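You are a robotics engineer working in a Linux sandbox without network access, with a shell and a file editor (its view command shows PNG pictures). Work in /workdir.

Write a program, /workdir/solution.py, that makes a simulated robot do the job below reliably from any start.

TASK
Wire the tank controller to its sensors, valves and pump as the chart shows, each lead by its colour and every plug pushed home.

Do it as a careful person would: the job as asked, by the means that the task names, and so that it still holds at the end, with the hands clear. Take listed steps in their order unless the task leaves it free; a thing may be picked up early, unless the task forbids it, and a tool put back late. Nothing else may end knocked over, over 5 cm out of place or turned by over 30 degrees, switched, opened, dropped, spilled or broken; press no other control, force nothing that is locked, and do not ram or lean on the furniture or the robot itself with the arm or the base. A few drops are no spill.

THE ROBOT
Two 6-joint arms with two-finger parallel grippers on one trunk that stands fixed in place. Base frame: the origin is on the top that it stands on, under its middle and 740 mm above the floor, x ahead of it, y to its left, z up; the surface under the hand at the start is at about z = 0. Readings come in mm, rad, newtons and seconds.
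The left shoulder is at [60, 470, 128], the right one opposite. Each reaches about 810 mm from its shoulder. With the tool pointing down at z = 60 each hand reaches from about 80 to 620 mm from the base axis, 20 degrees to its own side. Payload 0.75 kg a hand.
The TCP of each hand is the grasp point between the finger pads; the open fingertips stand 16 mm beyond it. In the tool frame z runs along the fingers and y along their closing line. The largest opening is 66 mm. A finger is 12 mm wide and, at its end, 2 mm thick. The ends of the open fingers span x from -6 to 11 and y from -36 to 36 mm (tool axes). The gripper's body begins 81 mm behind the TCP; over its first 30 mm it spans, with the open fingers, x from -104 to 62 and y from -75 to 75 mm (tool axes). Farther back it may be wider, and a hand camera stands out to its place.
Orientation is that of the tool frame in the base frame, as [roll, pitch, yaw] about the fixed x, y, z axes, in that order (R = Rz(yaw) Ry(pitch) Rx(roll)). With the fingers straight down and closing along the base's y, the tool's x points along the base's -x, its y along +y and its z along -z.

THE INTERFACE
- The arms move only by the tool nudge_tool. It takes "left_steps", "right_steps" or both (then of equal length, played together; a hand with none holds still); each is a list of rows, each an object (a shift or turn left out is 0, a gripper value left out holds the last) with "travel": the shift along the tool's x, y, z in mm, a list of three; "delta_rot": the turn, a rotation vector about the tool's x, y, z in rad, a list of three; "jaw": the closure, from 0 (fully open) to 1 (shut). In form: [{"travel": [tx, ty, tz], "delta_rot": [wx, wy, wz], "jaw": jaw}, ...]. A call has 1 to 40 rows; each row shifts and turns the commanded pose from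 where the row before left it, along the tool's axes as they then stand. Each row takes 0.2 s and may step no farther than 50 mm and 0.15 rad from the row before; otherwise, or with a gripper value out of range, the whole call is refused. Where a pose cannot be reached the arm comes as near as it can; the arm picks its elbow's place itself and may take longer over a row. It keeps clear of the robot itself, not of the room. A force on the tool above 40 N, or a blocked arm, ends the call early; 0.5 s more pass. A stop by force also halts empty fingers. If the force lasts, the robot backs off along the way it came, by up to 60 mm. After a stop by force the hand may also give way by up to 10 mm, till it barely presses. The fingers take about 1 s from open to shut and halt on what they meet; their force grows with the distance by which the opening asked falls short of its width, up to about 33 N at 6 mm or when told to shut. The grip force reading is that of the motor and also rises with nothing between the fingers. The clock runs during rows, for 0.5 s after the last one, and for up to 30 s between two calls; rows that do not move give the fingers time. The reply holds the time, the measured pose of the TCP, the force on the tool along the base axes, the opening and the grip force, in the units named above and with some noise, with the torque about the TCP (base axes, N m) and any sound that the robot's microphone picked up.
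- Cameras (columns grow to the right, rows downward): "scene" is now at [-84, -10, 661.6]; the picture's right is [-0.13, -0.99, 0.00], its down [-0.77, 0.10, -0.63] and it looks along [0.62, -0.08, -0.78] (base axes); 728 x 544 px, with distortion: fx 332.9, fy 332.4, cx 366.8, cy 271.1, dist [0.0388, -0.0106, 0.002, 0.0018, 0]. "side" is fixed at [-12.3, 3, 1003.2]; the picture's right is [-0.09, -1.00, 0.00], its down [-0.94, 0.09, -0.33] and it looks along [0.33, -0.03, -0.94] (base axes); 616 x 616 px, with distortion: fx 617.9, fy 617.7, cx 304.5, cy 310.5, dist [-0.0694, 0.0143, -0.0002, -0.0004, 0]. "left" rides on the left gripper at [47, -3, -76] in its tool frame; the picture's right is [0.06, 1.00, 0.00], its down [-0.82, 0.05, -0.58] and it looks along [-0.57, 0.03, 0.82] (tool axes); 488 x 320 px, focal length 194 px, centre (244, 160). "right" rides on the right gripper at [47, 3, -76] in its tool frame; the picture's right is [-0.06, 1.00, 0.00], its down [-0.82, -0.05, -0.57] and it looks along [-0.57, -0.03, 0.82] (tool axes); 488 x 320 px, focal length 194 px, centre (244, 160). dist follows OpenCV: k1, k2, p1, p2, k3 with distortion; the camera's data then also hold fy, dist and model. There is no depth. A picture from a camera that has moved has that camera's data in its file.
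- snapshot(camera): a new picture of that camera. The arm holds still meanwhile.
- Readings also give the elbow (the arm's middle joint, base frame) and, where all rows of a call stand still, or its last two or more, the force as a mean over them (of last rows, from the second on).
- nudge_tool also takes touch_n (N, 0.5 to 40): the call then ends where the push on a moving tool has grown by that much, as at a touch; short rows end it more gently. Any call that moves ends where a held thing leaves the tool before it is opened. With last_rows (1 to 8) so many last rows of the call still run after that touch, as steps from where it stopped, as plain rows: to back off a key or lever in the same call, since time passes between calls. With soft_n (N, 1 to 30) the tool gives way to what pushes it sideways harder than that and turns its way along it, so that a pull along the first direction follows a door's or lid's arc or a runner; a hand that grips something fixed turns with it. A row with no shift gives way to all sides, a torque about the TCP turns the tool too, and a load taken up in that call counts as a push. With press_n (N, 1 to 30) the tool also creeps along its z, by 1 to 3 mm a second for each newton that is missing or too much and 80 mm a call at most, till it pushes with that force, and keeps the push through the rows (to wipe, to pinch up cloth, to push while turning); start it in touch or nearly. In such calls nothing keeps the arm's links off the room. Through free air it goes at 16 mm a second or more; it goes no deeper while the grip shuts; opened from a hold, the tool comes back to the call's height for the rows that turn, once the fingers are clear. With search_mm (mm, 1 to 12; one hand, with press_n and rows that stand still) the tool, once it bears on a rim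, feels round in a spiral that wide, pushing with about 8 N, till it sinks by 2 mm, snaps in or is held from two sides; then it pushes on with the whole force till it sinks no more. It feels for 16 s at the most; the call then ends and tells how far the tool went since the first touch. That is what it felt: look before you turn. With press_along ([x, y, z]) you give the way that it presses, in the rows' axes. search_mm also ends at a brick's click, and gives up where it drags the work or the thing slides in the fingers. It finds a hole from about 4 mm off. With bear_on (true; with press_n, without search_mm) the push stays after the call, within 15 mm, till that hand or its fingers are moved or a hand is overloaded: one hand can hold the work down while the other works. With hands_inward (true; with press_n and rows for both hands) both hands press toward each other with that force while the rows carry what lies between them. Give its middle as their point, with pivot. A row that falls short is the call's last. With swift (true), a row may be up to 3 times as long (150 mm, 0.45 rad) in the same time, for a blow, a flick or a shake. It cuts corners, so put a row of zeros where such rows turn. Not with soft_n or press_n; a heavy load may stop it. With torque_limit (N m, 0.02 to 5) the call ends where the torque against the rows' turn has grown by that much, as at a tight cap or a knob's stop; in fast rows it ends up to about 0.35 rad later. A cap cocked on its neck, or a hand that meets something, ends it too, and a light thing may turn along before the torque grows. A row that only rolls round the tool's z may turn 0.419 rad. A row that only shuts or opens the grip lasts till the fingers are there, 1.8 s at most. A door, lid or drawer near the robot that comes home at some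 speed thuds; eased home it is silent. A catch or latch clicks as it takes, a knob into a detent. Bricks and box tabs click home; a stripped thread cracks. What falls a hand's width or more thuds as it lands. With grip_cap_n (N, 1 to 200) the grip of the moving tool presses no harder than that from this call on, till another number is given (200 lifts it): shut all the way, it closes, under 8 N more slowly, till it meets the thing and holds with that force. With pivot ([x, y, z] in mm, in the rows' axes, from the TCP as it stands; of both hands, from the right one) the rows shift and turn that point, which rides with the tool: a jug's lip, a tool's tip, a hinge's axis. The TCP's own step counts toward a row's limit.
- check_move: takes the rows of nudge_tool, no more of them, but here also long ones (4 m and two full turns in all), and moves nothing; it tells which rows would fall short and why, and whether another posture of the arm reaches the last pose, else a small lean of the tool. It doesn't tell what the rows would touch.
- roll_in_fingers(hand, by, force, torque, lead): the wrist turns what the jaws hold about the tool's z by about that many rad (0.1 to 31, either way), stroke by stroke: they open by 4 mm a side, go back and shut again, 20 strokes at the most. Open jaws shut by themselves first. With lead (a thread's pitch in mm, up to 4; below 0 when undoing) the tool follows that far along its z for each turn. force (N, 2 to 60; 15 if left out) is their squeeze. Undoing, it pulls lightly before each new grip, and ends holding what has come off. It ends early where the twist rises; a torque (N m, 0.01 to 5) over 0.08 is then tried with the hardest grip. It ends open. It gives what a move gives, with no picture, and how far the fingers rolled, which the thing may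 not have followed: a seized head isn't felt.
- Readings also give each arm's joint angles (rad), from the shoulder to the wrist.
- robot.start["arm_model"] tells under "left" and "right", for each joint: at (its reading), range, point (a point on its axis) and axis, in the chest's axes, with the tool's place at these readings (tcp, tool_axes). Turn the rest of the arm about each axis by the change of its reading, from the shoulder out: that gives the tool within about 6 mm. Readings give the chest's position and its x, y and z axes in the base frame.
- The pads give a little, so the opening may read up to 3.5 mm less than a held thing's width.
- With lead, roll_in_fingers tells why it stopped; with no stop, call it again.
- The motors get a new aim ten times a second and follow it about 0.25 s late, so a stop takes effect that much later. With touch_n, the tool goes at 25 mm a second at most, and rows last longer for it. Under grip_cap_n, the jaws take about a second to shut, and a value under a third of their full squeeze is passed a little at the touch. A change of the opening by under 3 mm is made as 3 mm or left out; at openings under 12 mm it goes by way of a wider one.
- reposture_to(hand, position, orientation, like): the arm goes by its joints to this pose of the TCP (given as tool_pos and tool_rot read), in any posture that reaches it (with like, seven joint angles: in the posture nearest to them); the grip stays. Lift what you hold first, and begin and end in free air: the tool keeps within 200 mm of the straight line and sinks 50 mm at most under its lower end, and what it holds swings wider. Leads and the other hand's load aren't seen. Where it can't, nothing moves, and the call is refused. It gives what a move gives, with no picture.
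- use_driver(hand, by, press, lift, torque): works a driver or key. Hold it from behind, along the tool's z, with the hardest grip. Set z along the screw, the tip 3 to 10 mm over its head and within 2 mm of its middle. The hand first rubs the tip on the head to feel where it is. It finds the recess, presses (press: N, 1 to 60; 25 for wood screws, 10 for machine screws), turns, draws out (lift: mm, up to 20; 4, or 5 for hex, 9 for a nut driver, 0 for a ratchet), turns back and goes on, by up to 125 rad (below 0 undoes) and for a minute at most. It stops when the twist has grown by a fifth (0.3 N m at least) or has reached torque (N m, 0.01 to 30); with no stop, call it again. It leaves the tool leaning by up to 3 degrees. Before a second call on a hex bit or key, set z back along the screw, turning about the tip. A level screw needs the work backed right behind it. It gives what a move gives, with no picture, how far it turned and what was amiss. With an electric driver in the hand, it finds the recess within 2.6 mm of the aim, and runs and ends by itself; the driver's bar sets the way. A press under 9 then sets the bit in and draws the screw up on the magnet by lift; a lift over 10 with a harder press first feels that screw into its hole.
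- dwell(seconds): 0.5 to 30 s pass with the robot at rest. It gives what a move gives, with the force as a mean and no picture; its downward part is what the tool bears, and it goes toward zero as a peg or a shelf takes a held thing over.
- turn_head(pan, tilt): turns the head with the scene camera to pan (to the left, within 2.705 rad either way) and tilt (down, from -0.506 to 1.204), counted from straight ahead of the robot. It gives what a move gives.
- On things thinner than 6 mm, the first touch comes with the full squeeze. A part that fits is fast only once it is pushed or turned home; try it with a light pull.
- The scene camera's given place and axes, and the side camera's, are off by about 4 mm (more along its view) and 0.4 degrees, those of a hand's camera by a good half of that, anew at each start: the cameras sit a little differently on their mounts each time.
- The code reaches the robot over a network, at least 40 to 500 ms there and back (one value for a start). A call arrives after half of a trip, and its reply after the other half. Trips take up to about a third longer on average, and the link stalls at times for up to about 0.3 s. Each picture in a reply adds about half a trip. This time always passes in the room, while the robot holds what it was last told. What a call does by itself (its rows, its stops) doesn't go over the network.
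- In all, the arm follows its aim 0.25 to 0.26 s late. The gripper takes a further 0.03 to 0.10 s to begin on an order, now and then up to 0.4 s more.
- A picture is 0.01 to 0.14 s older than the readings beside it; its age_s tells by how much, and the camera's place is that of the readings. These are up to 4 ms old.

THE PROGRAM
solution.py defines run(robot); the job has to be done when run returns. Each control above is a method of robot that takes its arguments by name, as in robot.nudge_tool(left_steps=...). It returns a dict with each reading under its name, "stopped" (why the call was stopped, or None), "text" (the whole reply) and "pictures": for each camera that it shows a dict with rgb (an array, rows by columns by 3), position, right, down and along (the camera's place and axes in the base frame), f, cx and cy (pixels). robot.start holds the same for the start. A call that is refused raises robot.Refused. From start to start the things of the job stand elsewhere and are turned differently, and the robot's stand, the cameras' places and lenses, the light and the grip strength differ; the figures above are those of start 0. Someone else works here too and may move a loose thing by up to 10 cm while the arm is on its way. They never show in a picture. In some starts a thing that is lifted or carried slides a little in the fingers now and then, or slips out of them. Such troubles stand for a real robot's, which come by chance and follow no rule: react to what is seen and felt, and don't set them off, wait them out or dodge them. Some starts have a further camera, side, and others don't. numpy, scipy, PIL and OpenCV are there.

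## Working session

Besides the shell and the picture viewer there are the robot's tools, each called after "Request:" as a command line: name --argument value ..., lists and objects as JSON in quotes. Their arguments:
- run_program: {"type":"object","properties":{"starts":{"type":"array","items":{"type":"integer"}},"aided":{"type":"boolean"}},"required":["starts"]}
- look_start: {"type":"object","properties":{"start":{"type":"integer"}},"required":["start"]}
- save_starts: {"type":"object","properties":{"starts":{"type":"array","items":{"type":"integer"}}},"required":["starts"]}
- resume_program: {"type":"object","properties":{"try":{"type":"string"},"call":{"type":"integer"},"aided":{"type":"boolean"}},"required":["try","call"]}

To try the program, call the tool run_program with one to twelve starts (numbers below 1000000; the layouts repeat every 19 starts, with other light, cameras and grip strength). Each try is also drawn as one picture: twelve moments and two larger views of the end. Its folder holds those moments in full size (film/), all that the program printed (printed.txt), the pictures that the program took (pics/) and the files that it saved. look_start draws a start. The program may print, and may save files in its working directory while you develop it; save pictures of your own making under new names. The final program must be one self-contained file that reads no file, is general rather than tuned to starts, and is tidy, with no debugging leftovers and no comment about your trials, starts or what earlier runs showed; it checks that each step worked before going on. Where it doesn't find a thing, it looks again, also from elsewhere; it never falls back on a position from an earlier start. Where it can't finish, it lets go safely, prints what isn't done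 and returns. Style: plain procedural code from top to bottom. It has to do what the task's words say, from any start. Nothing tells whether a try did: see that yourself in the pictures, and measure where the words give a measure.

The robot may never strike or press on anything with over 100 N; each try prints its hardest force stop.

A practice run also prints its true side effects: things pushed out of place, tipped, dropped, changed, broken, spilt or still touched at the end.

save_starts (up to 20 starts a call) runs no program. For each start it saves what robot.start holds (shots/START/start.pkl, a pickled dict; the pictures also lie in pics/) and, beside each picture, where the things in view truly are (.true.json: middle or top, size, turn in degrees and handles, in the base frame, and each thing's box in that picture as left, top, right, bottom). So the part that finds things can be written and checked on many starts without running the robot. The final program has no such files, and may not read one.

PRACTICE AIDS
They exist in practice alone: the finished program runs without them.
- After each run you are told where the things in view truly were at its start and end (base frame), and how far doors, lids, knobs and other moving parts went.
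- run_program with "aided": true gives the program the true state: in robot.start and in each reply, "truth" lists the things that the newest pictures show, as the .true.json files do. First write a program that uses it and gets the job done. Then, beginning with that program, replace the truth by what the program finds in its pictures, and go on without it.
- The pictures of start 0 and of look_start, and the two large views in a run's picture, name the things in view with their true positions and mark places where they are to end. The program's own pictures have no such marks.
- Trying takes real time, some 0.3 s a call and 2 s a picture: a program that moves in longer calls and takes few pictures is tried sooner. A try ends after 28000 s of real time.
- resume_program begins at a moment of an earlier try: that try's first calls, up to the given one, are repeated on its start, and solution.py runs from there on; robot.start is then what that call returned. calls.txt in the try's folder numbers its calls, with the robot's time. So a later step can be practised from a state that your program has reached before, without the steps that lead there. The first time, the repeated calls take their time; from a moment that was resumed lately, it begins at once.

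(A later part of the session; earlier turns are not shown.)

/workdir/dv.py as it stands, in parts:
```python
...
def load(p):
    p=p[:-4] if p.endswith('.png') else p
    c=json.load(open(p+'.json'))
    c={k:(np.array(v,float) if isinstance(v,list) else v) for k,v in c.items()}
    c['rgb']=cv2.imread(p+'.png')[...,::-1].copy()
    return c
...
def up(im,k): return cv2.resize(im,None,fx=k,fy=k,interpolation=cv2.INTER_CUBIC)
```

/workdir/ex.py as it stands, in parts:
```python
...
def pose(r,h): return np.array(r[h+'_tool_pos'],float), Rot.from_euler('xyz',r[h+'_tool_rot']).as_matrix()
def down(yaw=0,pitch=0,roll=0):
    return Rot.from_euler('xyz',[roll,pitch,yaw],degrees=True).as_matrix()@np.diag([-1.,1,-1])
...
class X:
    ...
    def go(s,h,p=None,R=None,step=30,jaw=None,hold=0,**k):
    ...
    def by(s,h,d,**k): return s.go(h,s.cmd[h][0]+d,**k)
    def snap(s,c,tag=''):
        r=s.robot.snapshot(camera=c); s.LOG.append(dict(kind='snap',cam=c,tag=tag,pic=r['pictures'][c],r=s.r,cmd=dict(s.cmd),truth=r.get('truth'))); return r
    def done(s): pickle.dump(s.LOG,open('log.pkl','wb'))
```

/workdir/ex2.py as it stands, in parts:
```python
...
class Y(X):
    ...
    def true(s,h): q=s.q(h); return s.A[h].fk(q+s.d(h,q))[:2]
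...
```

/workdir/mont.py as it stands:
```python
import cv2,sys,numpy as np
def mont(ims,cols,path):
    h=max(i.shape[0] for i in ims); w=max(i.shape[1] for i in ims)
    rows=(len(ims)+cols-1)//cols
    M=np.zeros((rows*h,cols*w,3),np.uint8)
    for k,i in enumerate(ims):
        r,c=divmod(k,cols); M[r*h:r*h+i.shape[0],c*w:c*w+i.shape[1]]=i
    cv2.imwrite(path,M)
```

View /workdir/v/a.png

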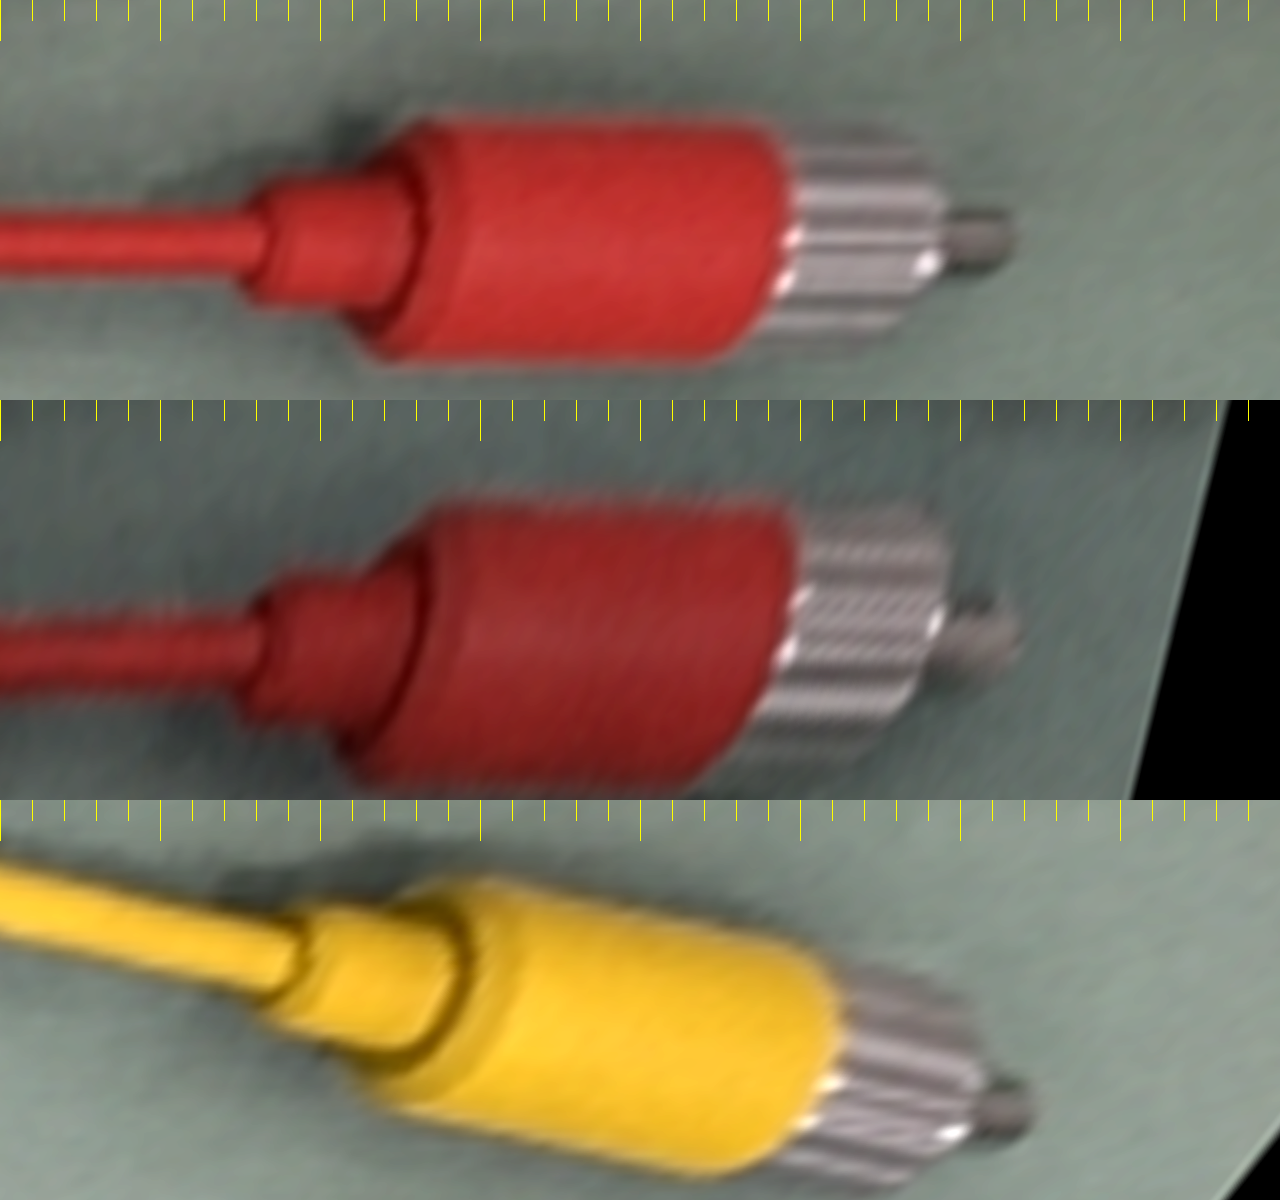

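Request:
resume_program --try "005_start0" --call 36 --aided true

```text
start 0: the program ran to its end; ended at 68 s after 25 calls; force stops 0; side effects: tc yellow lead a is still touched; picture: runs/006_start0/film.png
truly, at the start (base frame, mm): blue lead middle [187.0, -55.0, 3.0]; blue plug middle [149.0, 188.0, 7.0], turned -178.0 degrees; blue plug middle [226.0, -299.0, 7.0], turned -177.0 degrees; yellow lead middle [309.0, -96.0, 4.0]; yellow plug middle [255.0, 143.0, 7.0], turned -173.0 degrees; yellow plug middle [375.0, -331.0, 7.0], turned -173.0 degrees; green lead middle [283.0, 17.0, 4.0]; green plug middle [278.0, 261.0, 7.0], turned -176.0 degrees; green plug middle [296.0, -226.0, 7.0], turned -174.0 degrees; red lead middle [335.0, -108.0, 3.0]; red plug middle [348.0, 136.0, 7.0], turned 170.0 degrees; red plug middle [333.0, -349.0, 7.0], turned -171.0 degrees; white lead middle [372.0, 38.0, 3.0]; white plug middle [377.0, 284.0, 7.0], turned 169.0 degrees; white plug middle [393.0, -206.0, 7.0], turned -176.0 degrees; wiring chart middle [634.0, -30.0, 187.0], turned -90.0 degrees
truly, at the end (base frame, mm): blue lead middle [187.0, -55.0, 3.0]; blue plug middle [149.0, 188.0, 7.0], turned -178.0 degrees; blue plug middle [226.0, -299.0, 7.0], turned -177.0 degrees; yellow lead middle [321.0, -103.0, 6.0]; yellow plug middle [400.0, 70.0, 32.0], turned -22.0 degrees; yellow plug middle [373.0, -334.0, 8.0], turned -162.0 degrees; green lead middle [292.0, 19.0, 4.0]; green plug middle [279.0, 263.0, 8.0], turned -171.0 degrees; green plug middle [296.0, -226.0, 7.0], turned -173.0 degrees; red lead middle [334.0, -108.0, 3.0]; red plug middle [348.0, 136.0, 7.0], turned -180.0 degrees; red plug middle [332.0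, -350.0, 8.0], turned -166.0 degrees; white lead middle [372.0, 38.0, 3.0]; white plug middle [377.0, 284.0, 7.0], turned 169.0 degrees; white plug middle [393.0, -206.0, 7.0], turned -176.0 degrees; wiring chart middle [634.0, -30.0, 187.0], turned -90.0 degrees
go left [384.3  70.2  49.2] at [382.7  70.8  51.9] err [-1.6  0.6  2.7] [0.01 0.14 0.18] t 45.4 F [-3.3, 4.2, 0.2] w 13.6 32.9 
       ([394.0, 70.0, 40.0], 91) [383.5  69.4  50.6] [-0.4 -0.3  0.3]
go left [387.3  70.2  49.2] at [385.2  72.1  50.6] err [-2.1  1.9  1.4] [0.12 0.15 0.21] t 47.4 F [-5.6, 6.8, 1.9] w 13.6 32.9 
       ([396.0, 71.0, 39.0], 92) [386.   70.7  49.3] [-0.3 -0.3  0.3]
go left [390.3  70.2  49.2] at [386.4  71.8  50.7] err [-3.9  1.6  1.5] [0.11 0.26 0.49] t 49.4 F [-8.2, 10.3, 3.5] w 13.6 33.3 
       ([398.0, 71.0, 39.0], 92) [387.2  70.4  49.4] [-0.3 -0.2  0.6]
go left [393.3  70.2  49.2] at [387.2  71.6  50.8] err [-6.1  1.4  1.6] [0.2  0.56 0.81] t 51.3 F [-9.6, 11.2, 2.8] w 13.6 33.1 
       ([398.0, 71.0, 39.0], 91) [388.   70.2  49.5] [-0.2  0.1  1. ]
go left [396.3  70.2  49.2] at [388.1  71.1  49.4] err [-8.2  0.9  0.2] [0.24 0.79 0.88] t 53.3 F [-11.7, 11.8, 3.8] w 13.6 32.7 
       ([399.0, 71.0, 38.0], 94) [388.8  69.8  48.1] [-0.1  0.3  1. ]
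go left [399.3  70.2  49.2] at [388.1  70.5  48.5] err [-11.2   0.3  -0.7] [0.43 1.09 1.16] t 55.2 F [-14.5, 13.7, 2.8] w 13.6 33.0 
       ([399.0, 71.0, 38.0], 96) [388.8  69.2  47.2] [0.1 0.6 1.3]
go left [402.3  70.2  49.2] at [388.4  70.9  47.7] err [-13.9   0.7  -1.5] [0.42 1.26 1.16] t 57.2 F [-14.3, 15.1, 2.9] w 13.6 33.1 
       ([399.0, 71.0, 37.0], 97) [389.1  69.6  46.3] [0.  0.8 1.3]
go left [405.3  70.2  49.2] at [388.7  70.4  46.5] err [-16.6   0.2  -2.7] [0.67 1.69 1.22] t 59.1 F [-16.3, 14.8, 2.4] w 13.6 33.0 
       ([399.0, 70.0, 36.0], 99) [389.4  69.2  45.1] [0.3 1.2 1.4]
go left [408.3  70.2  49.2] at [389.1  70.2  45.3] err [-19.2   0.   -3.9] [0.86 1.99 1.38] t 61.2 F [-19.3, 18.1, 3.3] w 13.9 32.9 
       ([399.0, 70.0, 35.0], 102) [389.8  69.   43.9] [0.5 1.5 1.6]
go left [411.3  70.2  49.2] at [389.6  69.8  44.1] err [-21.7  -0.4  -5.1] [1.05 2.47 1.66] t 63.2 F [-22.5, 20.5, 4.1] w 13.9 32.9 
       ([400.0, 70.0, 35.0], 104) [390.3  68.7  42.7] [0.7 2.  1.9]
go left [414.3  70.2  49.2] at [390.3  69.4  41.9] err [-24.   -0.8  -7.3] [1.35 2.79 1.9 ] t 65.1 F [-24.1, 24.1, 3.7] w 13.9 33.2 
       ([400.0, 70.0, 33.0], 108) [391.   68.4  40.5] [1.  2.2 2.2]
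go left [417.3  70.2  49.2] at [391.   69.2  40.6] err [-26.3  -1.   -8.6] [1.5  2.97 2.  ] t 67.1 F [-25.8, 22.9, 2.9] w 14.3 32.7 
       ([400.0, 70.0, 32.0], 111) [391.6  68.2  39.2] [1.2 2.4 2.3]
```

```bash
cd /workdir; python3 -c "
from dv import *
L=pickle.load(open('runs/006_start0/log.pkl','rb'))
ims=[up(np.clip(l['pic']['rgb'][95:215,205:285,::-1]*2.,0,255).astype(np.uint8),4) for i,l in enumerate(L) if l['kind']=='snap' and l['cam']=='left']
mont(ims,6,'v/a.png')
for l in L:
    if l['kind']=='go': print(l['r']['left_force'],l['r']['left_mean force'],l['r']['left_ft_torque'],l['r']['left_joint angles'])
"
```

```text
[-3.3, 4.2, 0.2] [-3.12, 4.46, 0.11] [0.12, 0.06, 0.03] [0.96, 0.518, 0.0, 1.442, -0.208, 1.018, 1.121]
[-5.6, 6.8, 1.9] [-5.23, 6.25, 1.52] [0.02, -0.08, 0.08] [0.955, 0.522, 0.0, 1.44, -0.206, 1.016, 1.117]
[-8.2, 10.3, 3.5] [-8.49, 10.28, 2.74] [-0.08, -0.17, 0.11] [0.951, 0.527, 0.0, 1.429, -0.204, 1.023, 1.117]
[-9.6, 11.2, 2.8] [-9.73, 10.92, 2.48] [-0.08, -0.13, 0.12] [0.949, 0.531, 0.0, 1.422, -0.201, 1.03, 1.117]
[-11.7, 11.8, 3.8] [-11.9, 12.62, 2.89] [-0.03, -0.16, 0.2] [0.948, 0.538, 0.0, 1.414, -0.197, 1.035, 1.117]
[-14.5, 13.7, 2.8] [-13.47, 13.86, 2.66] [-0.05, -0.14, 0.23] [0.948, 0.543, 0.0, 1.407, -0.194, 1.042, 1.117]
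[-14.3, 15.1, 2.9] [-14.66, 14.41, 3.01] [-0.02, -0.15, 0.22] [0.946, 0.546, 0.0, 1.403, -0.19, 1.044, 1.114]
[-16.3, 14.8, 2.4] [-16.67, 15.32, 2.66] [-0.02, -0.1, 0.28] [0.944, 0.553, 0.0, 1.395, -0.185, 1.052, 1.11]
[-19.3, 18.1, 3.3] [-19.2, 18.1, 3.43] [-0.01, -0.1, 0.34] [0.942, 0.56, 0.0, 1.386, -0.182, 1.061, 1.108]
[-22.5, 20.5, 4.1] [-22.16, 20.71, 4.11] [-0.01, -0.12, 0.43] [0.941, 0.567, 0.0, 1.375, -0.178, 1.07, 1.108]
[-24.1, 24.1, 3.7] [-25.09, 22.66, 3.74] [-0.02, -0.1, 0.49] [0.941, 0.579, 0.0, 1.363, -0.175, 1.08, 1.108]
[-25.8, 22.9, 2.9] [-25.39, 22.98, 3.27] [-0.03, -0.14, 0.49] [0.939, 0.585, 0.0, 1.356, -0.171, 1.084, 1.107]
```

View /workdir/v/a.png

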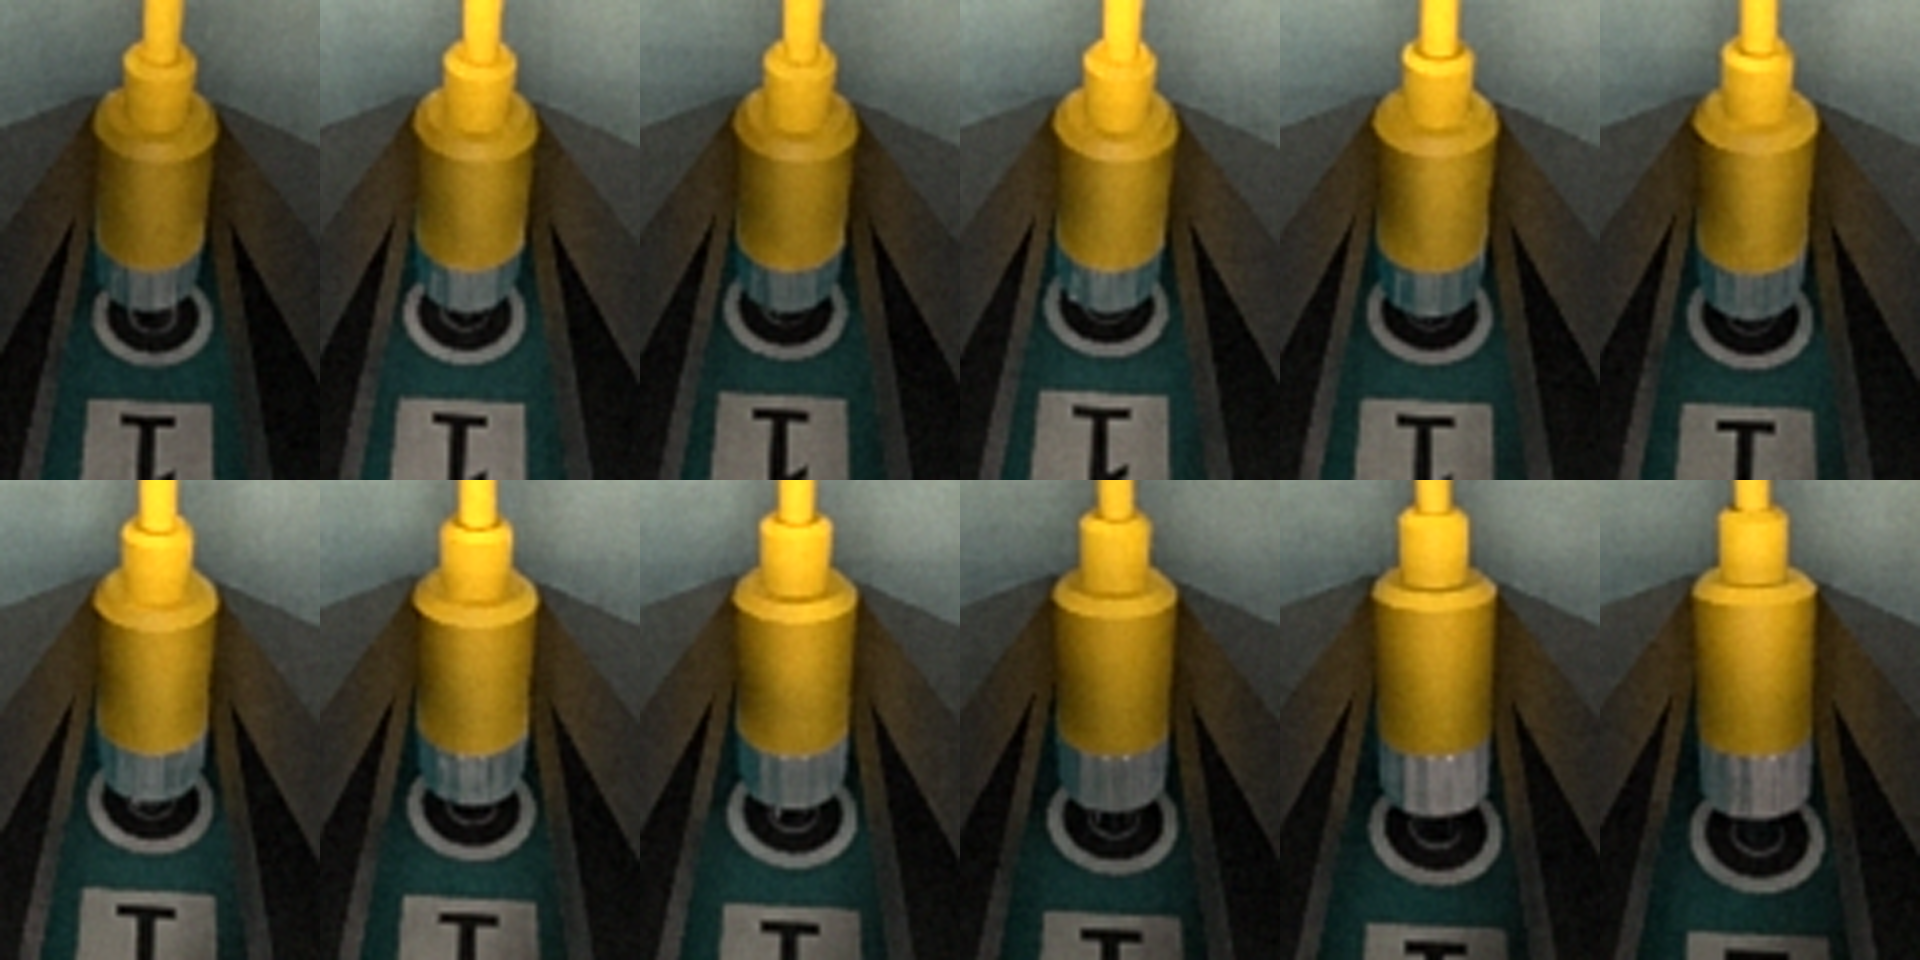

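```bash
cd /workdir; cat > fit4.py <<'E'
from edge import *; from ex import pose; from kin import *
import sys
S=pickle.load(open('shots/0/start.pkl','rb')); h='left'
A=Arm(S['arm_model'][h],np.array([0,0,128.]))
L=[l for l in pickle.load(open(sys.argv[1]+'/log.pkl','rb')) if l['kind']=='go']
Q=[];C=[];T=[]
for l in L:
    p,R=pose(l['r'],h); q=A.ik(p,R,np.array(l['r'][h+'_joint angles'])[IDX]); Q.append(q); C.append(A.ik(*l['cmd'],q)); J=A.fk(q)[2]; J[:3]/=1000
    T.append(J.T@np.r_[l['r'].get(h+'_mean force',l['r'][h+'_force']),l['r'][h+'_ft_torque']])
Q=np.array(Q)*1000;C=np.array(C)*1000;T=np.array(T)
print(np.c_[C-Q,T])
for j in range(6): print(j,np.polyfit(C[2:,j]-Q[2:,j],T[2:,j],1)*[1000,1])
print(J)
E
python3 fit4.py runs/006_start0
```

```text
[[ -1.42   6.88  -1.75  -2.2   -7.25  -2.39  -0.22   0.49   1.77   0.06   1.2    0.  ]
 [ -1.13   8.45  -9.1   -0.47  -3.35  -4.03  -0.03  -0.18   2.     0.13   1.53   0.07]
 [ -4.18  10.11 -11.3   -1.03  -5.22 -11.75  -0.08  -0.54   3.06   0.2    2.37   0.12]
 [ -7.14  10.99 -11.59  -3.87 -11.27 -18.2    0.18  -0.29   3.54   0.36   2.64   0.13]
 [-10.12  10.22 -14.65  -6.3  -10.93 -21.69   0.41  -0.26   4.24   0.48   3.18   0.2 ]
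 [-15.19   9.39 -15.52  -7.63 -16.72 -30.4    0.6    0.03   4.89   0.64   3.56   0.23]
 [-18.09  13.94 -25.87  -9.46 -12.9  -33.43   0.9   -0.03   5.16   0.72   3.78   0.22]
 [-21.73  11.87 -25.36 -13.2  -19.64 -35.72   1.35   0.36   5.88   0.99   4.2    0.28]
 [-25.4   11.31 -27.84 -14.88 -23.5  -41.16   1.38   0.3    6.79   1.1    4.94   0.33]
 [-28.19   9.03 -26.89 -19.61 -30.56 -46.06   1.61   0.29   7.74   1.27   5.69   0.42]
 [-31.98   4.92 -26.68 -20.02 -35.53 -53.35   2.08   0.84   8.87   1.57   6.36   0.48]
 [-35.46   4.99 -30.96 -20.18 -36.24 -58.46   2.08   1.13   9.12   1.57   6.43   0.49]]
0 [-71.49  -0.36]
1 [-124.3     1.39]
2 [-253.57    0.44]
3 [-68.79   0.09]
4 [-133.86    1.6 ]
5 [-8.76 -0.02]
[[-0.4  -0.05 -0.18 -0.15 -0.1  -0.  ]
 [-0.33  0.07  0.25 -0.09  0.17  0.  ]
 [-0.   -0.52 -0.3  -0.03 -0.02 -0.  ]
 [ 0.    0.81  0.81 -0.55  0.83 -0.19]
 [ 0.    0.59  0.59  0.75  0.53  0.01]
 [-1.    0.   -0.    0.36  0.16  0.98]]
```

```bash
cd /workdir; cat > fit5.py <<'E'
from edge import *; from ex import pose; from kin import *
import sys
S=pickle.load(open('shots/0/start.pkl','rb')); h='left'
A=Arm(S['arm_model'][h],np.array([0,0,128.]))
def data(f,sl):
    out=[]
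    for l in [l for l in pickle.load(open(f+'/log.pkl','rb')) if l['kind']=='go' and l['hand']==h][sl]:
        p,R=pose(l['r'],h); q=A.ik(p,R,np.array(l['r'][h+'_joint angles'])[IDX]); c=A.ik(*l['cmd'],q); J=A.fk(q)[2]; J[:3]/=1000
        out.append((c-q,J,np.r_[l['r'].get(h+'_mean force',l['r'][h+'_force']),l['r'][h+'_ft_torque']]))
    return out
for name,D in(('free1',data('runs/004_start0',slice(0,46))),('free2',data('runs/004_start0',slice(46,92))),('carry',data('runs/005_start0',slice(0,99))),('push',data('runs/006_start0',slice(0,99)))):
  for mode in('pos','full','first3','d.1','d.3'):
    X=[];Y=[]
    for d,J,w in D:
        if mode=='pos': M=np.linalg.pinv(J[:3].T)
        elif mode=='full': M=np.linalg.inv(J.T)[:3]
        elif mode=='first3': M=np.c_[np.linalg.inv(J[:3,:3].T),np.zeros((3,3))]
        else:
            lam=float(mode[1:]); W=np.diag([1,1,1,lam,lam,lam]); Js=W@J; M=(np.linalg.inv(Js@Js.T+.05**2*np.eye(6))@Js)[:3]
        X.append(np.c_[M*d,np.eye(3)]); Y.append(w[:3])
    X=np.vstack(X);Y=np.concatenate(Y); k=np.linalg.lstsq(X,Y,rcond=None)[0]; print(name,mode,k,(X@k-Y).std().round(2),Y.std().round(2))
E
python3 fit5.py
```

```text
free1 pos [   -22.49    -69.61   -130.36    -65.09    -36.7  -20715.84      0.72     -0.51      1.8 ] 1.07 1.9
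free1 full [-18.12 -80.03 -70.48  26.67  -4.77   5.57  -0.44   0.47   2.11] 0.84 1.9
free1 first3 [ -9.86 -58.04 -65.13  -0.     0.     0.    -0.12  -0.11   1.46] 1.18 1.9
free1 d.1 [-25.97 -84.04 -91.26 -19.92 -12.67  22.97  -0.23   0.07   2.09] 0.88 1.9
free1 d.3 [-20.56 -84.39 -76.98  31.53  -6.31   8.89  -0.45   0.37   2.11] 0.84 1.9
free2 pos [     -8.16     -72.53    -153.72      76.01     -99.86 -144035.51       0.21      -0.5        2.06] 1.41 2.53
free2 full [ -10.25  -73.8   -46.33 -106.92    8.23   -6.39   -1.01    2.06    1.64] 1.26 2.53
free2 first3 [-11.33 -62.88 -62.25  -0.     0.     0.    -0.43   0.89   1.88] 1.59 2.53
free2 d.1 [ -8.46 -87.03 -71.56 142.37 -38.47  -9.94  -0.78   1.37   2.3 ] 1.31 2.53
free2 d.3 [ -10.29  -80.91  -54.46 -117.42    3.94   -7.75   -0.92    1.92    1.86] 1.27 2.53
carry pos [   -37.17    -35.32   -188.28    -59.28   -139.63 -41311.66     -0.74      0.96      0.28] 1.39 2.2
carry full [-20.78 -37.25 -68.26  17.79  41.43   3.45  -0.51   0.72   0.53] 1.53 2.2
carry first3 [-18.72 -36.54 -76.62  -0.     0.     0.    -0.61   0.85   0.44] 1.7 2.2
carry d.1 [-36.9  -48.   -90.59 -49.12 -19.55  10.86  -0.61   0.8    0.19] 1.57 2.2
carry d.3 [-25.24 -42.19 -77.53 -14.41  37.36   6.56  -0.56   0.73   0.43] 1.54 2.2
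push pos [     51.56     -83.41    -171.32    -666.44    -147.83 -153196.97      -1.65       2.58      -1.56] 1.03 13.02
push full [ -531.04   199.99  -184.95 -1950.34   111.3    166.79    -7.02     5.81     7.02] 1.67 13.02
push first3 [ -83.85  187.08 -228.86    0.     -0.     -0.     -4.22    6.03    4.05] 1.61 13.02
push d.1 [  327.15   192.76  -217.77 -3468.09   -16.96  -121.91    -4.54     6.25     6.35] 1.68 13.02
push d.3 [ -512.33   236.6   -217.07 -2772.76   141.62   166.83    -7.04     5.8      7.56] 1.64 13.02
```

```bash
cd /workdir; cat > solution.py <<'E'
import sys; sys.path.insert(0,'/workdir')
from ex2 import *
def run(robot):
    x=Y(robot); h='left'; A=x.A[h]
    L=pickle.load(open('/workdir/runs/005_start0/log.pkl','rb')); x.cmd=L[-1]['cmd']; x.r=L[-1]['r']
    def rep():
        r=x.snap(h); p,R=x.true(h); print('      ',[(t['centre'],t['tilt']) for t in r['truth'] if t['name']=='yellow plug'][0], p.round(1),np.degrees(Rot.from_matrix(R@down(0,-15).T).as_rotvec()).round(1),x.r[h+'_ft_torque'])
    for k in range(2): x.by(h,[3,0.5,0],hold=2); rep()
    K=np.array([75,250,250,70,135,9.])
    for k in range(11):
        q=x.q(h); c=A.ik(*x.cmd[h],q); J=A.fk(q)[2][:3]/1000
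        x.go(h,*A.fk(c+J.T@[2.,0,0]/K)[:2],hold=2); rep()
        if x.r['stopped']: break
    x.r=robot.dwell(seconds=8); print(x.r['left_mean force']); rep()
    x.done()
E
```

```text
(no output)
```

Request:
resume_program --try "005_start0" --call 36 --aided true

```text
start 0: the program ran to its end; ended at 79 s after 28 calls; force stops 0; side effects: tc yellow lead a is still touched; picture: runs/007_start0/film.png
truly, at the start (base frame, mm): blue lead middle [187.0, -55.0, 3.0]; blue plug middle [149.0, 188.0, 7.0], turned -178.0 degrees; blue plug middle [226.0, -299.0, 7.0], turned -177.0 degrees; yellow lead middle [309.0, -96.0, 4.0]; yellow plug middle [255.0, 143.0, 7.0], turned -173.0 degrees; yellow plug middle [375.0, -331.0, 7.0], turned -173.0 degrees; green lead middle [283.0, 17.0, 4.0]; green plug middle [278.0, 261.0, 7.0], turned -176.0 degrees; green plug middle [296.0, -226.0, 7.0], turned -174.0 degrees; red lead middle [335.0, -108.0, 3.0]; red plug middle [348.0, 136.0, 7.0], turned 170.0 degrees; red plug middle [333.0, -349.0, 7.0], turned -171.0 degrees; white lead middle [372.0, 38.0, 3.0]; white plug middle [377.0, 284.0, 7.0], turned 169.0 degrees; white plug middle [393.0, -206.0, 7.0], turned -176.0 degrees; wiring chart middle [634.0, -30.0, 187.0], turned -90.0 degrees
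truly, at the end (base frame, mm): blue lead middle [187.0, -55.0, 3.0]; blue plug middle [149.0, 188.0, 7.0], turned -178.0 degrees; blue plug middle [226.0, -299.0, 7.0], turned -177.0 degrees; yellow lead middle [322.0, -102.0, 9.0]; yellow plug middle [402.0, 72.0, 39.0], turned 59.0 degrees; yellow plug middle [373.0, -334.0, 8.0], turned -162.0 degrees; green lead middle [294.0, 19.0, 4.0]; green plug middle [279.0, 263.0, 8.0], turned -171.0 degrees; green plug middle [296.0, -226.0, 7.0], turned -173.0 degrees; red lead middle [334.0, -108.0, 3.0]; red plug middle [348.0, 136.0, 7.0], turned -180.0 degrees; red plug middle [332.0, -350.0, 8.0], turned -166.0 degrees; white lead middle [372.0, 38.0, 3.0]; white plug middle [377.0, 284.0, 7.0], turned 169.0 degrees; white plug middle [393.0, -206.0, 7.0], turned -176.0 degrees; wiring chart middle [634.0, -30.0, 187.0], turned -90.0 degrees
0.52 -0.29] t 49.3 F [-6.3, 6.2, 1.6] w 13.6 33.3 
       ([397.0, 72.0, 39.0], 91) [387.   70.9  49.7] [-0.5 -0.2  0.3] [-0.09, -0.11, 0.03]
go left [397.6  77.7  50.8] at [386.8  72.3  51. ] err [-10.8  -5.4   0.2] [-0.12  0.79 -0.81] t 51.3 F [-6.2, 3.7, 1.2] w 13.6 33.1 
       ([398.0, 72.0, 39.0], 91) [387.6  70.9  49.7] [-0.5 -0.2  0.3] [0.09, 0.08, 0.01]
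go left [402.8  81.1  51.7] at [387.3  72.4  50.9] err [-15.5  -8.7  -0.8] [-0.09  0.96 -1.26] t 53.3 F [-8.1, 5.8, 0.7] w 13.6 33.0 
       ([399.0, 72.0, 39.0], 92) [388.1  71.   49.6] [-0.5 -0.3  0.4] [0.0, 0.17, 0.04]
go left [407.9  84.5  52.5] at [388.   72.1  50.9] err [-19.9 -12.4  -1.6] [-0.07  1.18 -1.7 ] t 55.2 F [-8.5, 2.2, 3.1] w 13.6 32.4 
       ([399.0, 72.0, 39.0], 92) [388.8  70.7  49.6] [-0.5 -0.4  0.4] [0.19, 0.1, 0.11]
go left [413.   87.9  53.3] at [388.1  72.3  50.9] err [-24.9 -15.6  -2.4] [-0.11  1.39 -2.51] t 57.2 F [-11.5, 3.3, -0.7] w 13.6 32.9 
       ([399.0, 72.0, 39.0], 92) [388.9  70.9  49.6] [-0.6 -0.4  0.1] [-0.13, 0.01, -0.05]
go left [418.   91.5  54.1] at [388.8  72.6  50.7] err [-29.2 -18.9  -3.4] [-0.15  1.66 -2.74] t 59.1 F [-11.1, -0.1, 0.9] w 13.6 32.2 
       ([400.0, 72.0, 39.0], 92) [389.6  71.2  49.4] [-0.6 -0.4  0.4] [0.13, 0.19, 0.04]
go left [423.   95.1  55. ] at [389.1  72.7  50.7] err [-33.9 -22.4  -4.3] [-0.14  1.94 -3.36] t 61.2 F [-14.6, 2.9, -1.4] w 13.6 32.8 
       ([400.0, 72.0, 39.0], 92) [389.8  71.3  49.4] [-0.6 -0.4  0.3] [-0.17, 0.07, -0.05]
go left [427.9  98.7  55.8] at [389.3  72.7  50.7] err [-38.6 -26.   -5.1] [-0.13  2.16 -3.75] t 63.2 F [-14.1, 0.4, 0.0] w 13.6 33.0 
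       ([400.0, 72.0, 39.0], 92) [390.1  71.3  49.4] [-0.6 -0.5  0.4] [0.01, 0.27, 0.02]
go left [432.8 102.5  56.7] at [389.6  72.6  50.8] err [-43.2 -29.9  -5.9] [-0.13  2.43 -4.25] t 65.2 F [-17.7, 4.2, -0.9] w 13.6 33.4 
       ([401.0, 72.0, 39.0], 92) [390.3  71.2  49.5] [-0.6 -0.5  0.4] [-0.04, 0.13, -0.02]
go left [437.7 106.3  57.5] at [390.1  72.6  50.8] err [-47.6 -33.7  -6.7] [-0.24  2.64 -4.67] t 67.1 F [-17.9, 1.5, 0.2] w 13.6 33.0 
       ([401.0, 72.0, 39.0], 92) [390.8  71.2  49.5] [-0.7 -0.5  0.5] [0.09, 0.31, 0.08]
go left [442.5 110.1  58.4] at [390.5  72.7  50.7] err [-52.  -37.4  -7.7] [-0.24  2.92 -5.29] t 69.0 F [-21.3, 2.4, -1.0] w 13.6 32.6 
       ([401.0, 72.0, 39.0], 92) [391.2  71.3  49.4] [-0.7 -0.5  0.4] [-0.02, 0.15, -0.1]
[-21.69, 2.6, 0.15]
       ([402.0, 72.0, 39.0], 92) [391.6  71.2  49.4] [-0.8 -0.4  0.5] [-0.06, 0.06, -0.03]
```

```bash
cd /workdir; ls; ls runs; cat solution.py; cat kin.py; cat ex.py; cat ex2.py
```

```text
__pycache__
dv.py
edge.py
ex.py
ex2.py
fit0.py
fit1.pkl
fit1.py
fit2.py
fit3.py
fit4.py
fit5.py
kin.py
mont.py
pics
pl.py
runs
shots
solution.py
start0
v
002_start0
003_start0
004_start0
005_start0
006_start0
007_start0
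import sys; sys.path.insert(0,'/workdir')
from ex2 import *
def run(robot):
    x=Y(robot); h='left'; A=x.A[h]
    L=pickle.load(open('/workdir/runs/005_start0/log.pkl','rb')); x.cmd=L[-1]['cmd']; x.r=L[-1]['r']
    def rep():
        r=x.snap(h); p,R=x.true(h); print('      ',[(t['centre'],t['tilt']) for t in r['truth'] if t['name']=='yellow plug'][0], p.round(1),np.degrees(Rot.from_matrix(R@down(0,-15).T).as_rotvec()).round(1),x.r[h+'_ft_torque'])
    for k in range(2): x.by(h,[3,0.5,0],hold=2); rep()
    K=np.array([75,250,250,70,135,9.])
    for k in range(11):
        q=x.q(h); c=A.ik(*x.cmd[h],q); J=A.fk(q)[2][:3]/1000
        x.go(h,*A.fk(c+J.T@[2.,0,0]/K)[:2],hold=2); rep()
        if x.r['stopped']: break
    x.r=robot.dwell(seconds=8); print(x.r['left_mean force']); rep()
    x.done()
import numpy as np
from scipy.spatial.transform import Rotation as Rot
IDX=[0,1,3,4,5,6]
def rot(w):
    a=np.linalg.norm(w)
    if a<1e-12: return np.eye(3)
    k=w/a; K=np.array([[0,-k[2],k[1]],[k[2],0,-k[0]],[-k[1],k[0],0]])
    return np.eye(3)+np.sin(a)*K+(1-np.cos(a))*K@K
class Arm:
    def __init__(s,m,chest):
        s.at=np.array(m['at'])[IDX]; s.pt=np.array(m['point'])[IDX]+chest; s.ax=np.array(m['axis'])[IDX]; s.ax/=np.linalg.norm(s.ax,axis=1)[:,None]
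        s.tcp=np.array(m['tcp'])+chest; U,_,V=np.linalg.svd(np.array(m['tool_axes']).T); s.R=U@V; s.rng=np.array(m['range'])[IDX]
    def fk(s,q):
        R=np.eye(3); t=np.zeros(3); A=[];P=[]
        for j in range(6):
            A.append(R@s.ax[j]); P.append(R@s.pt[j]+t)
            Q=rot(s.ax[j]*(q[j]-s.at[j])); t=t+R@(s.pt[j]-Q@s.pt[j]); R=R@Q
        p=R@s.tcp+t; A=np.array(A); P=np.array(P)
        return p,R@s.R,np.vstack([np.cross(A,p-P).T,A.T])
    def ik(s,p,R,q):
        q=np.array(q,float)
        for i in range(50):
            a,B,J=s.fk(q); e=np.r_[p-a,Rot.from_matrix(R@B.T).as_rotvec()]
            d=np.linalg.solve(J,e); q+=d*min(1,.3/max(1e-9,abs(d).max()))
            if abs(d).max()<1e-6: break
        return q
import numpy as np, pickle, os, time
from scipy.spatial.transform import Rotation as Rot
def pose(r,h): return np.array(r[h+'_tool_pos'],float), Rot.from_euler('xyz',r[h+'_tool_rot']).as_matrix()
def down(yaw=0,pitch=0,roll=0):
    return Rot.from_euler('xyz',[roll,pitch,yaw],degrees=True).as_matrix()@np.diag([-1.,1,-1])
def rows(p0,R0,p1,R1,step=30,rs=0.12,jaw=None):
    w=Rot.from_matrix(R0.T@R1).as_rotvec()
    n=int(max(1,np.ceil(np.linalg.norm(p1-p0)/step),np.ceil(np.linalg.norm(w)/rs)))
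    out=[];R=R0
    for i in range(n):
        d={'travel':[float(v) for v in R.T@(p1-p0)/n],'delta_rot':[float(v) for v in w/n]}
        if jaw is not None: d['jaw']=jaw
        out.append(d); R=R@Rot.from_rotvec(w/n).as_matrix()
    return out
class X:
    def __init__(s,robot):
        s.robot=robot; s.r=robot.start; s.cmd={h:pose(s.r,h) for h in('left','right')}; s.LOG=[]
    def go(s,h,p=None,R=None,step=30,jaw=None,hold=0,**k):
        p=s.cmd[h][0] if p is None else np.array(p,float); R=s.cmd[h][1] if R is None else R
        r=s.robot.nudge_tool(**{h+'_steps':rows(*s.cmd[h],p,R,step,jaw=jaw)+[{}]*hold},**k)
        s.cmd[h]=(p,R); s.r=r
        q,Q=pose(r,h)
        print('go',h,p.round(1),'at',q,'err',(q-p).round(1),np.degrees(Rot.from_matrix(Q@R.T).as_rotvec()).round(2),'t',r['time_s'],'F',r[h+'_force'],'w',r[h+'_grip_width'],r[h+'_gripper_force'],r['stopped'] or '')
        extra=[l for l in r['text'].split('\n') if not l.startswith(('left','right','chest','head','time'))]
        if extra: print('   ',extra)
        if r['stopped'] and 'measured' in r['stopped']: s.cmd[h]=(q,Q)
        s.LOG.append(dict(kind='go',hand=h,cmd=(p,R),r=r))
        return r
    def by(s,h,d,**k): return s.go(h,s.cmd[h][0]+d,**k)
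    def snap(s,c,tag=''):
        r=s.robot.snapshot(camera=c); s.LOG.append(dict(kind='snap',cam=c,tag=tag,pic=r['pictures'][c],r=s.r,cmd=dict(s.cmd),truth=r.get('truth'))); return r
    def done(s): pickle.dump(s.LOG,open('log.pkl','wb'))
from ex import *; from kin import *
CAL={'left':([0.92,1.34,0.22,-2.56,1.52,-1.7],[1.61,0.65,-1.09]),'right':([0.41,0.83,0.93,-1.21,0.63,3.73],[-0.21,1.06,0.95])}
FLEX=np.array([0,-1.07,-9.46,0.71,10.23,0])*1e-5
LO=np.array([-3,-27,-15,-6,-7,-2])*1e-3; HI=np.array([3,-1,1,1,2,4])*1e-3
class Y(X):
    def __init__(s,robot):
        X.__init__(s,robot); S=pickle.load(open('/workdir/shots/0/start.pkl','rb'))
        s.A={h:Arm(S['arm_model'][h],np.array([0,0,128.])) for h in CAL}
    def q(s,h): return s.A[h].ik(*pose(s.r,h),np.array(s.r[h+'_joint angles'])[IDX])
    def d(s,h,q):
        p,R,J=s.A[h].fk(q); Jz=J[2]+np.cross(J[3:].T,-R[:,2]*150)[:,2]
        return np.radians(CAL[h][0])-Jz*FLEX
    def true(s,h): q=s.q(h); return s.A[h].fk(q+s.d(h,q))[:2]
    def to(s,h,p,R,tol=1.,n=4,**k):
        p=np.array(p,float)
        for i in range(n):
            q=s.q(h); t=s.A[h].ik(p,R,q); t=t-s.d(h,t); dq=t-q
            w=np.clip(dq/.002,-1,1)
            c=t+(LO+HI)/2+w*(HI-LO)/2
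            if i: c=c+corr
            else: corr=np.zeros(6)
            s.go(h,*s.A[h].fk(c)[:2],**k)
            a,B=s.true(h); print('    true err',(a-p).round(1),np.degrees(Rot.from_matrix(B@R.T).as_rotvec()).round(1))
            corr=corr+.5*np.clip(t-s.q(h),-.006,.006)
            if np.linalg.norm(a-p)<tol or s.r['stopped']: break
```

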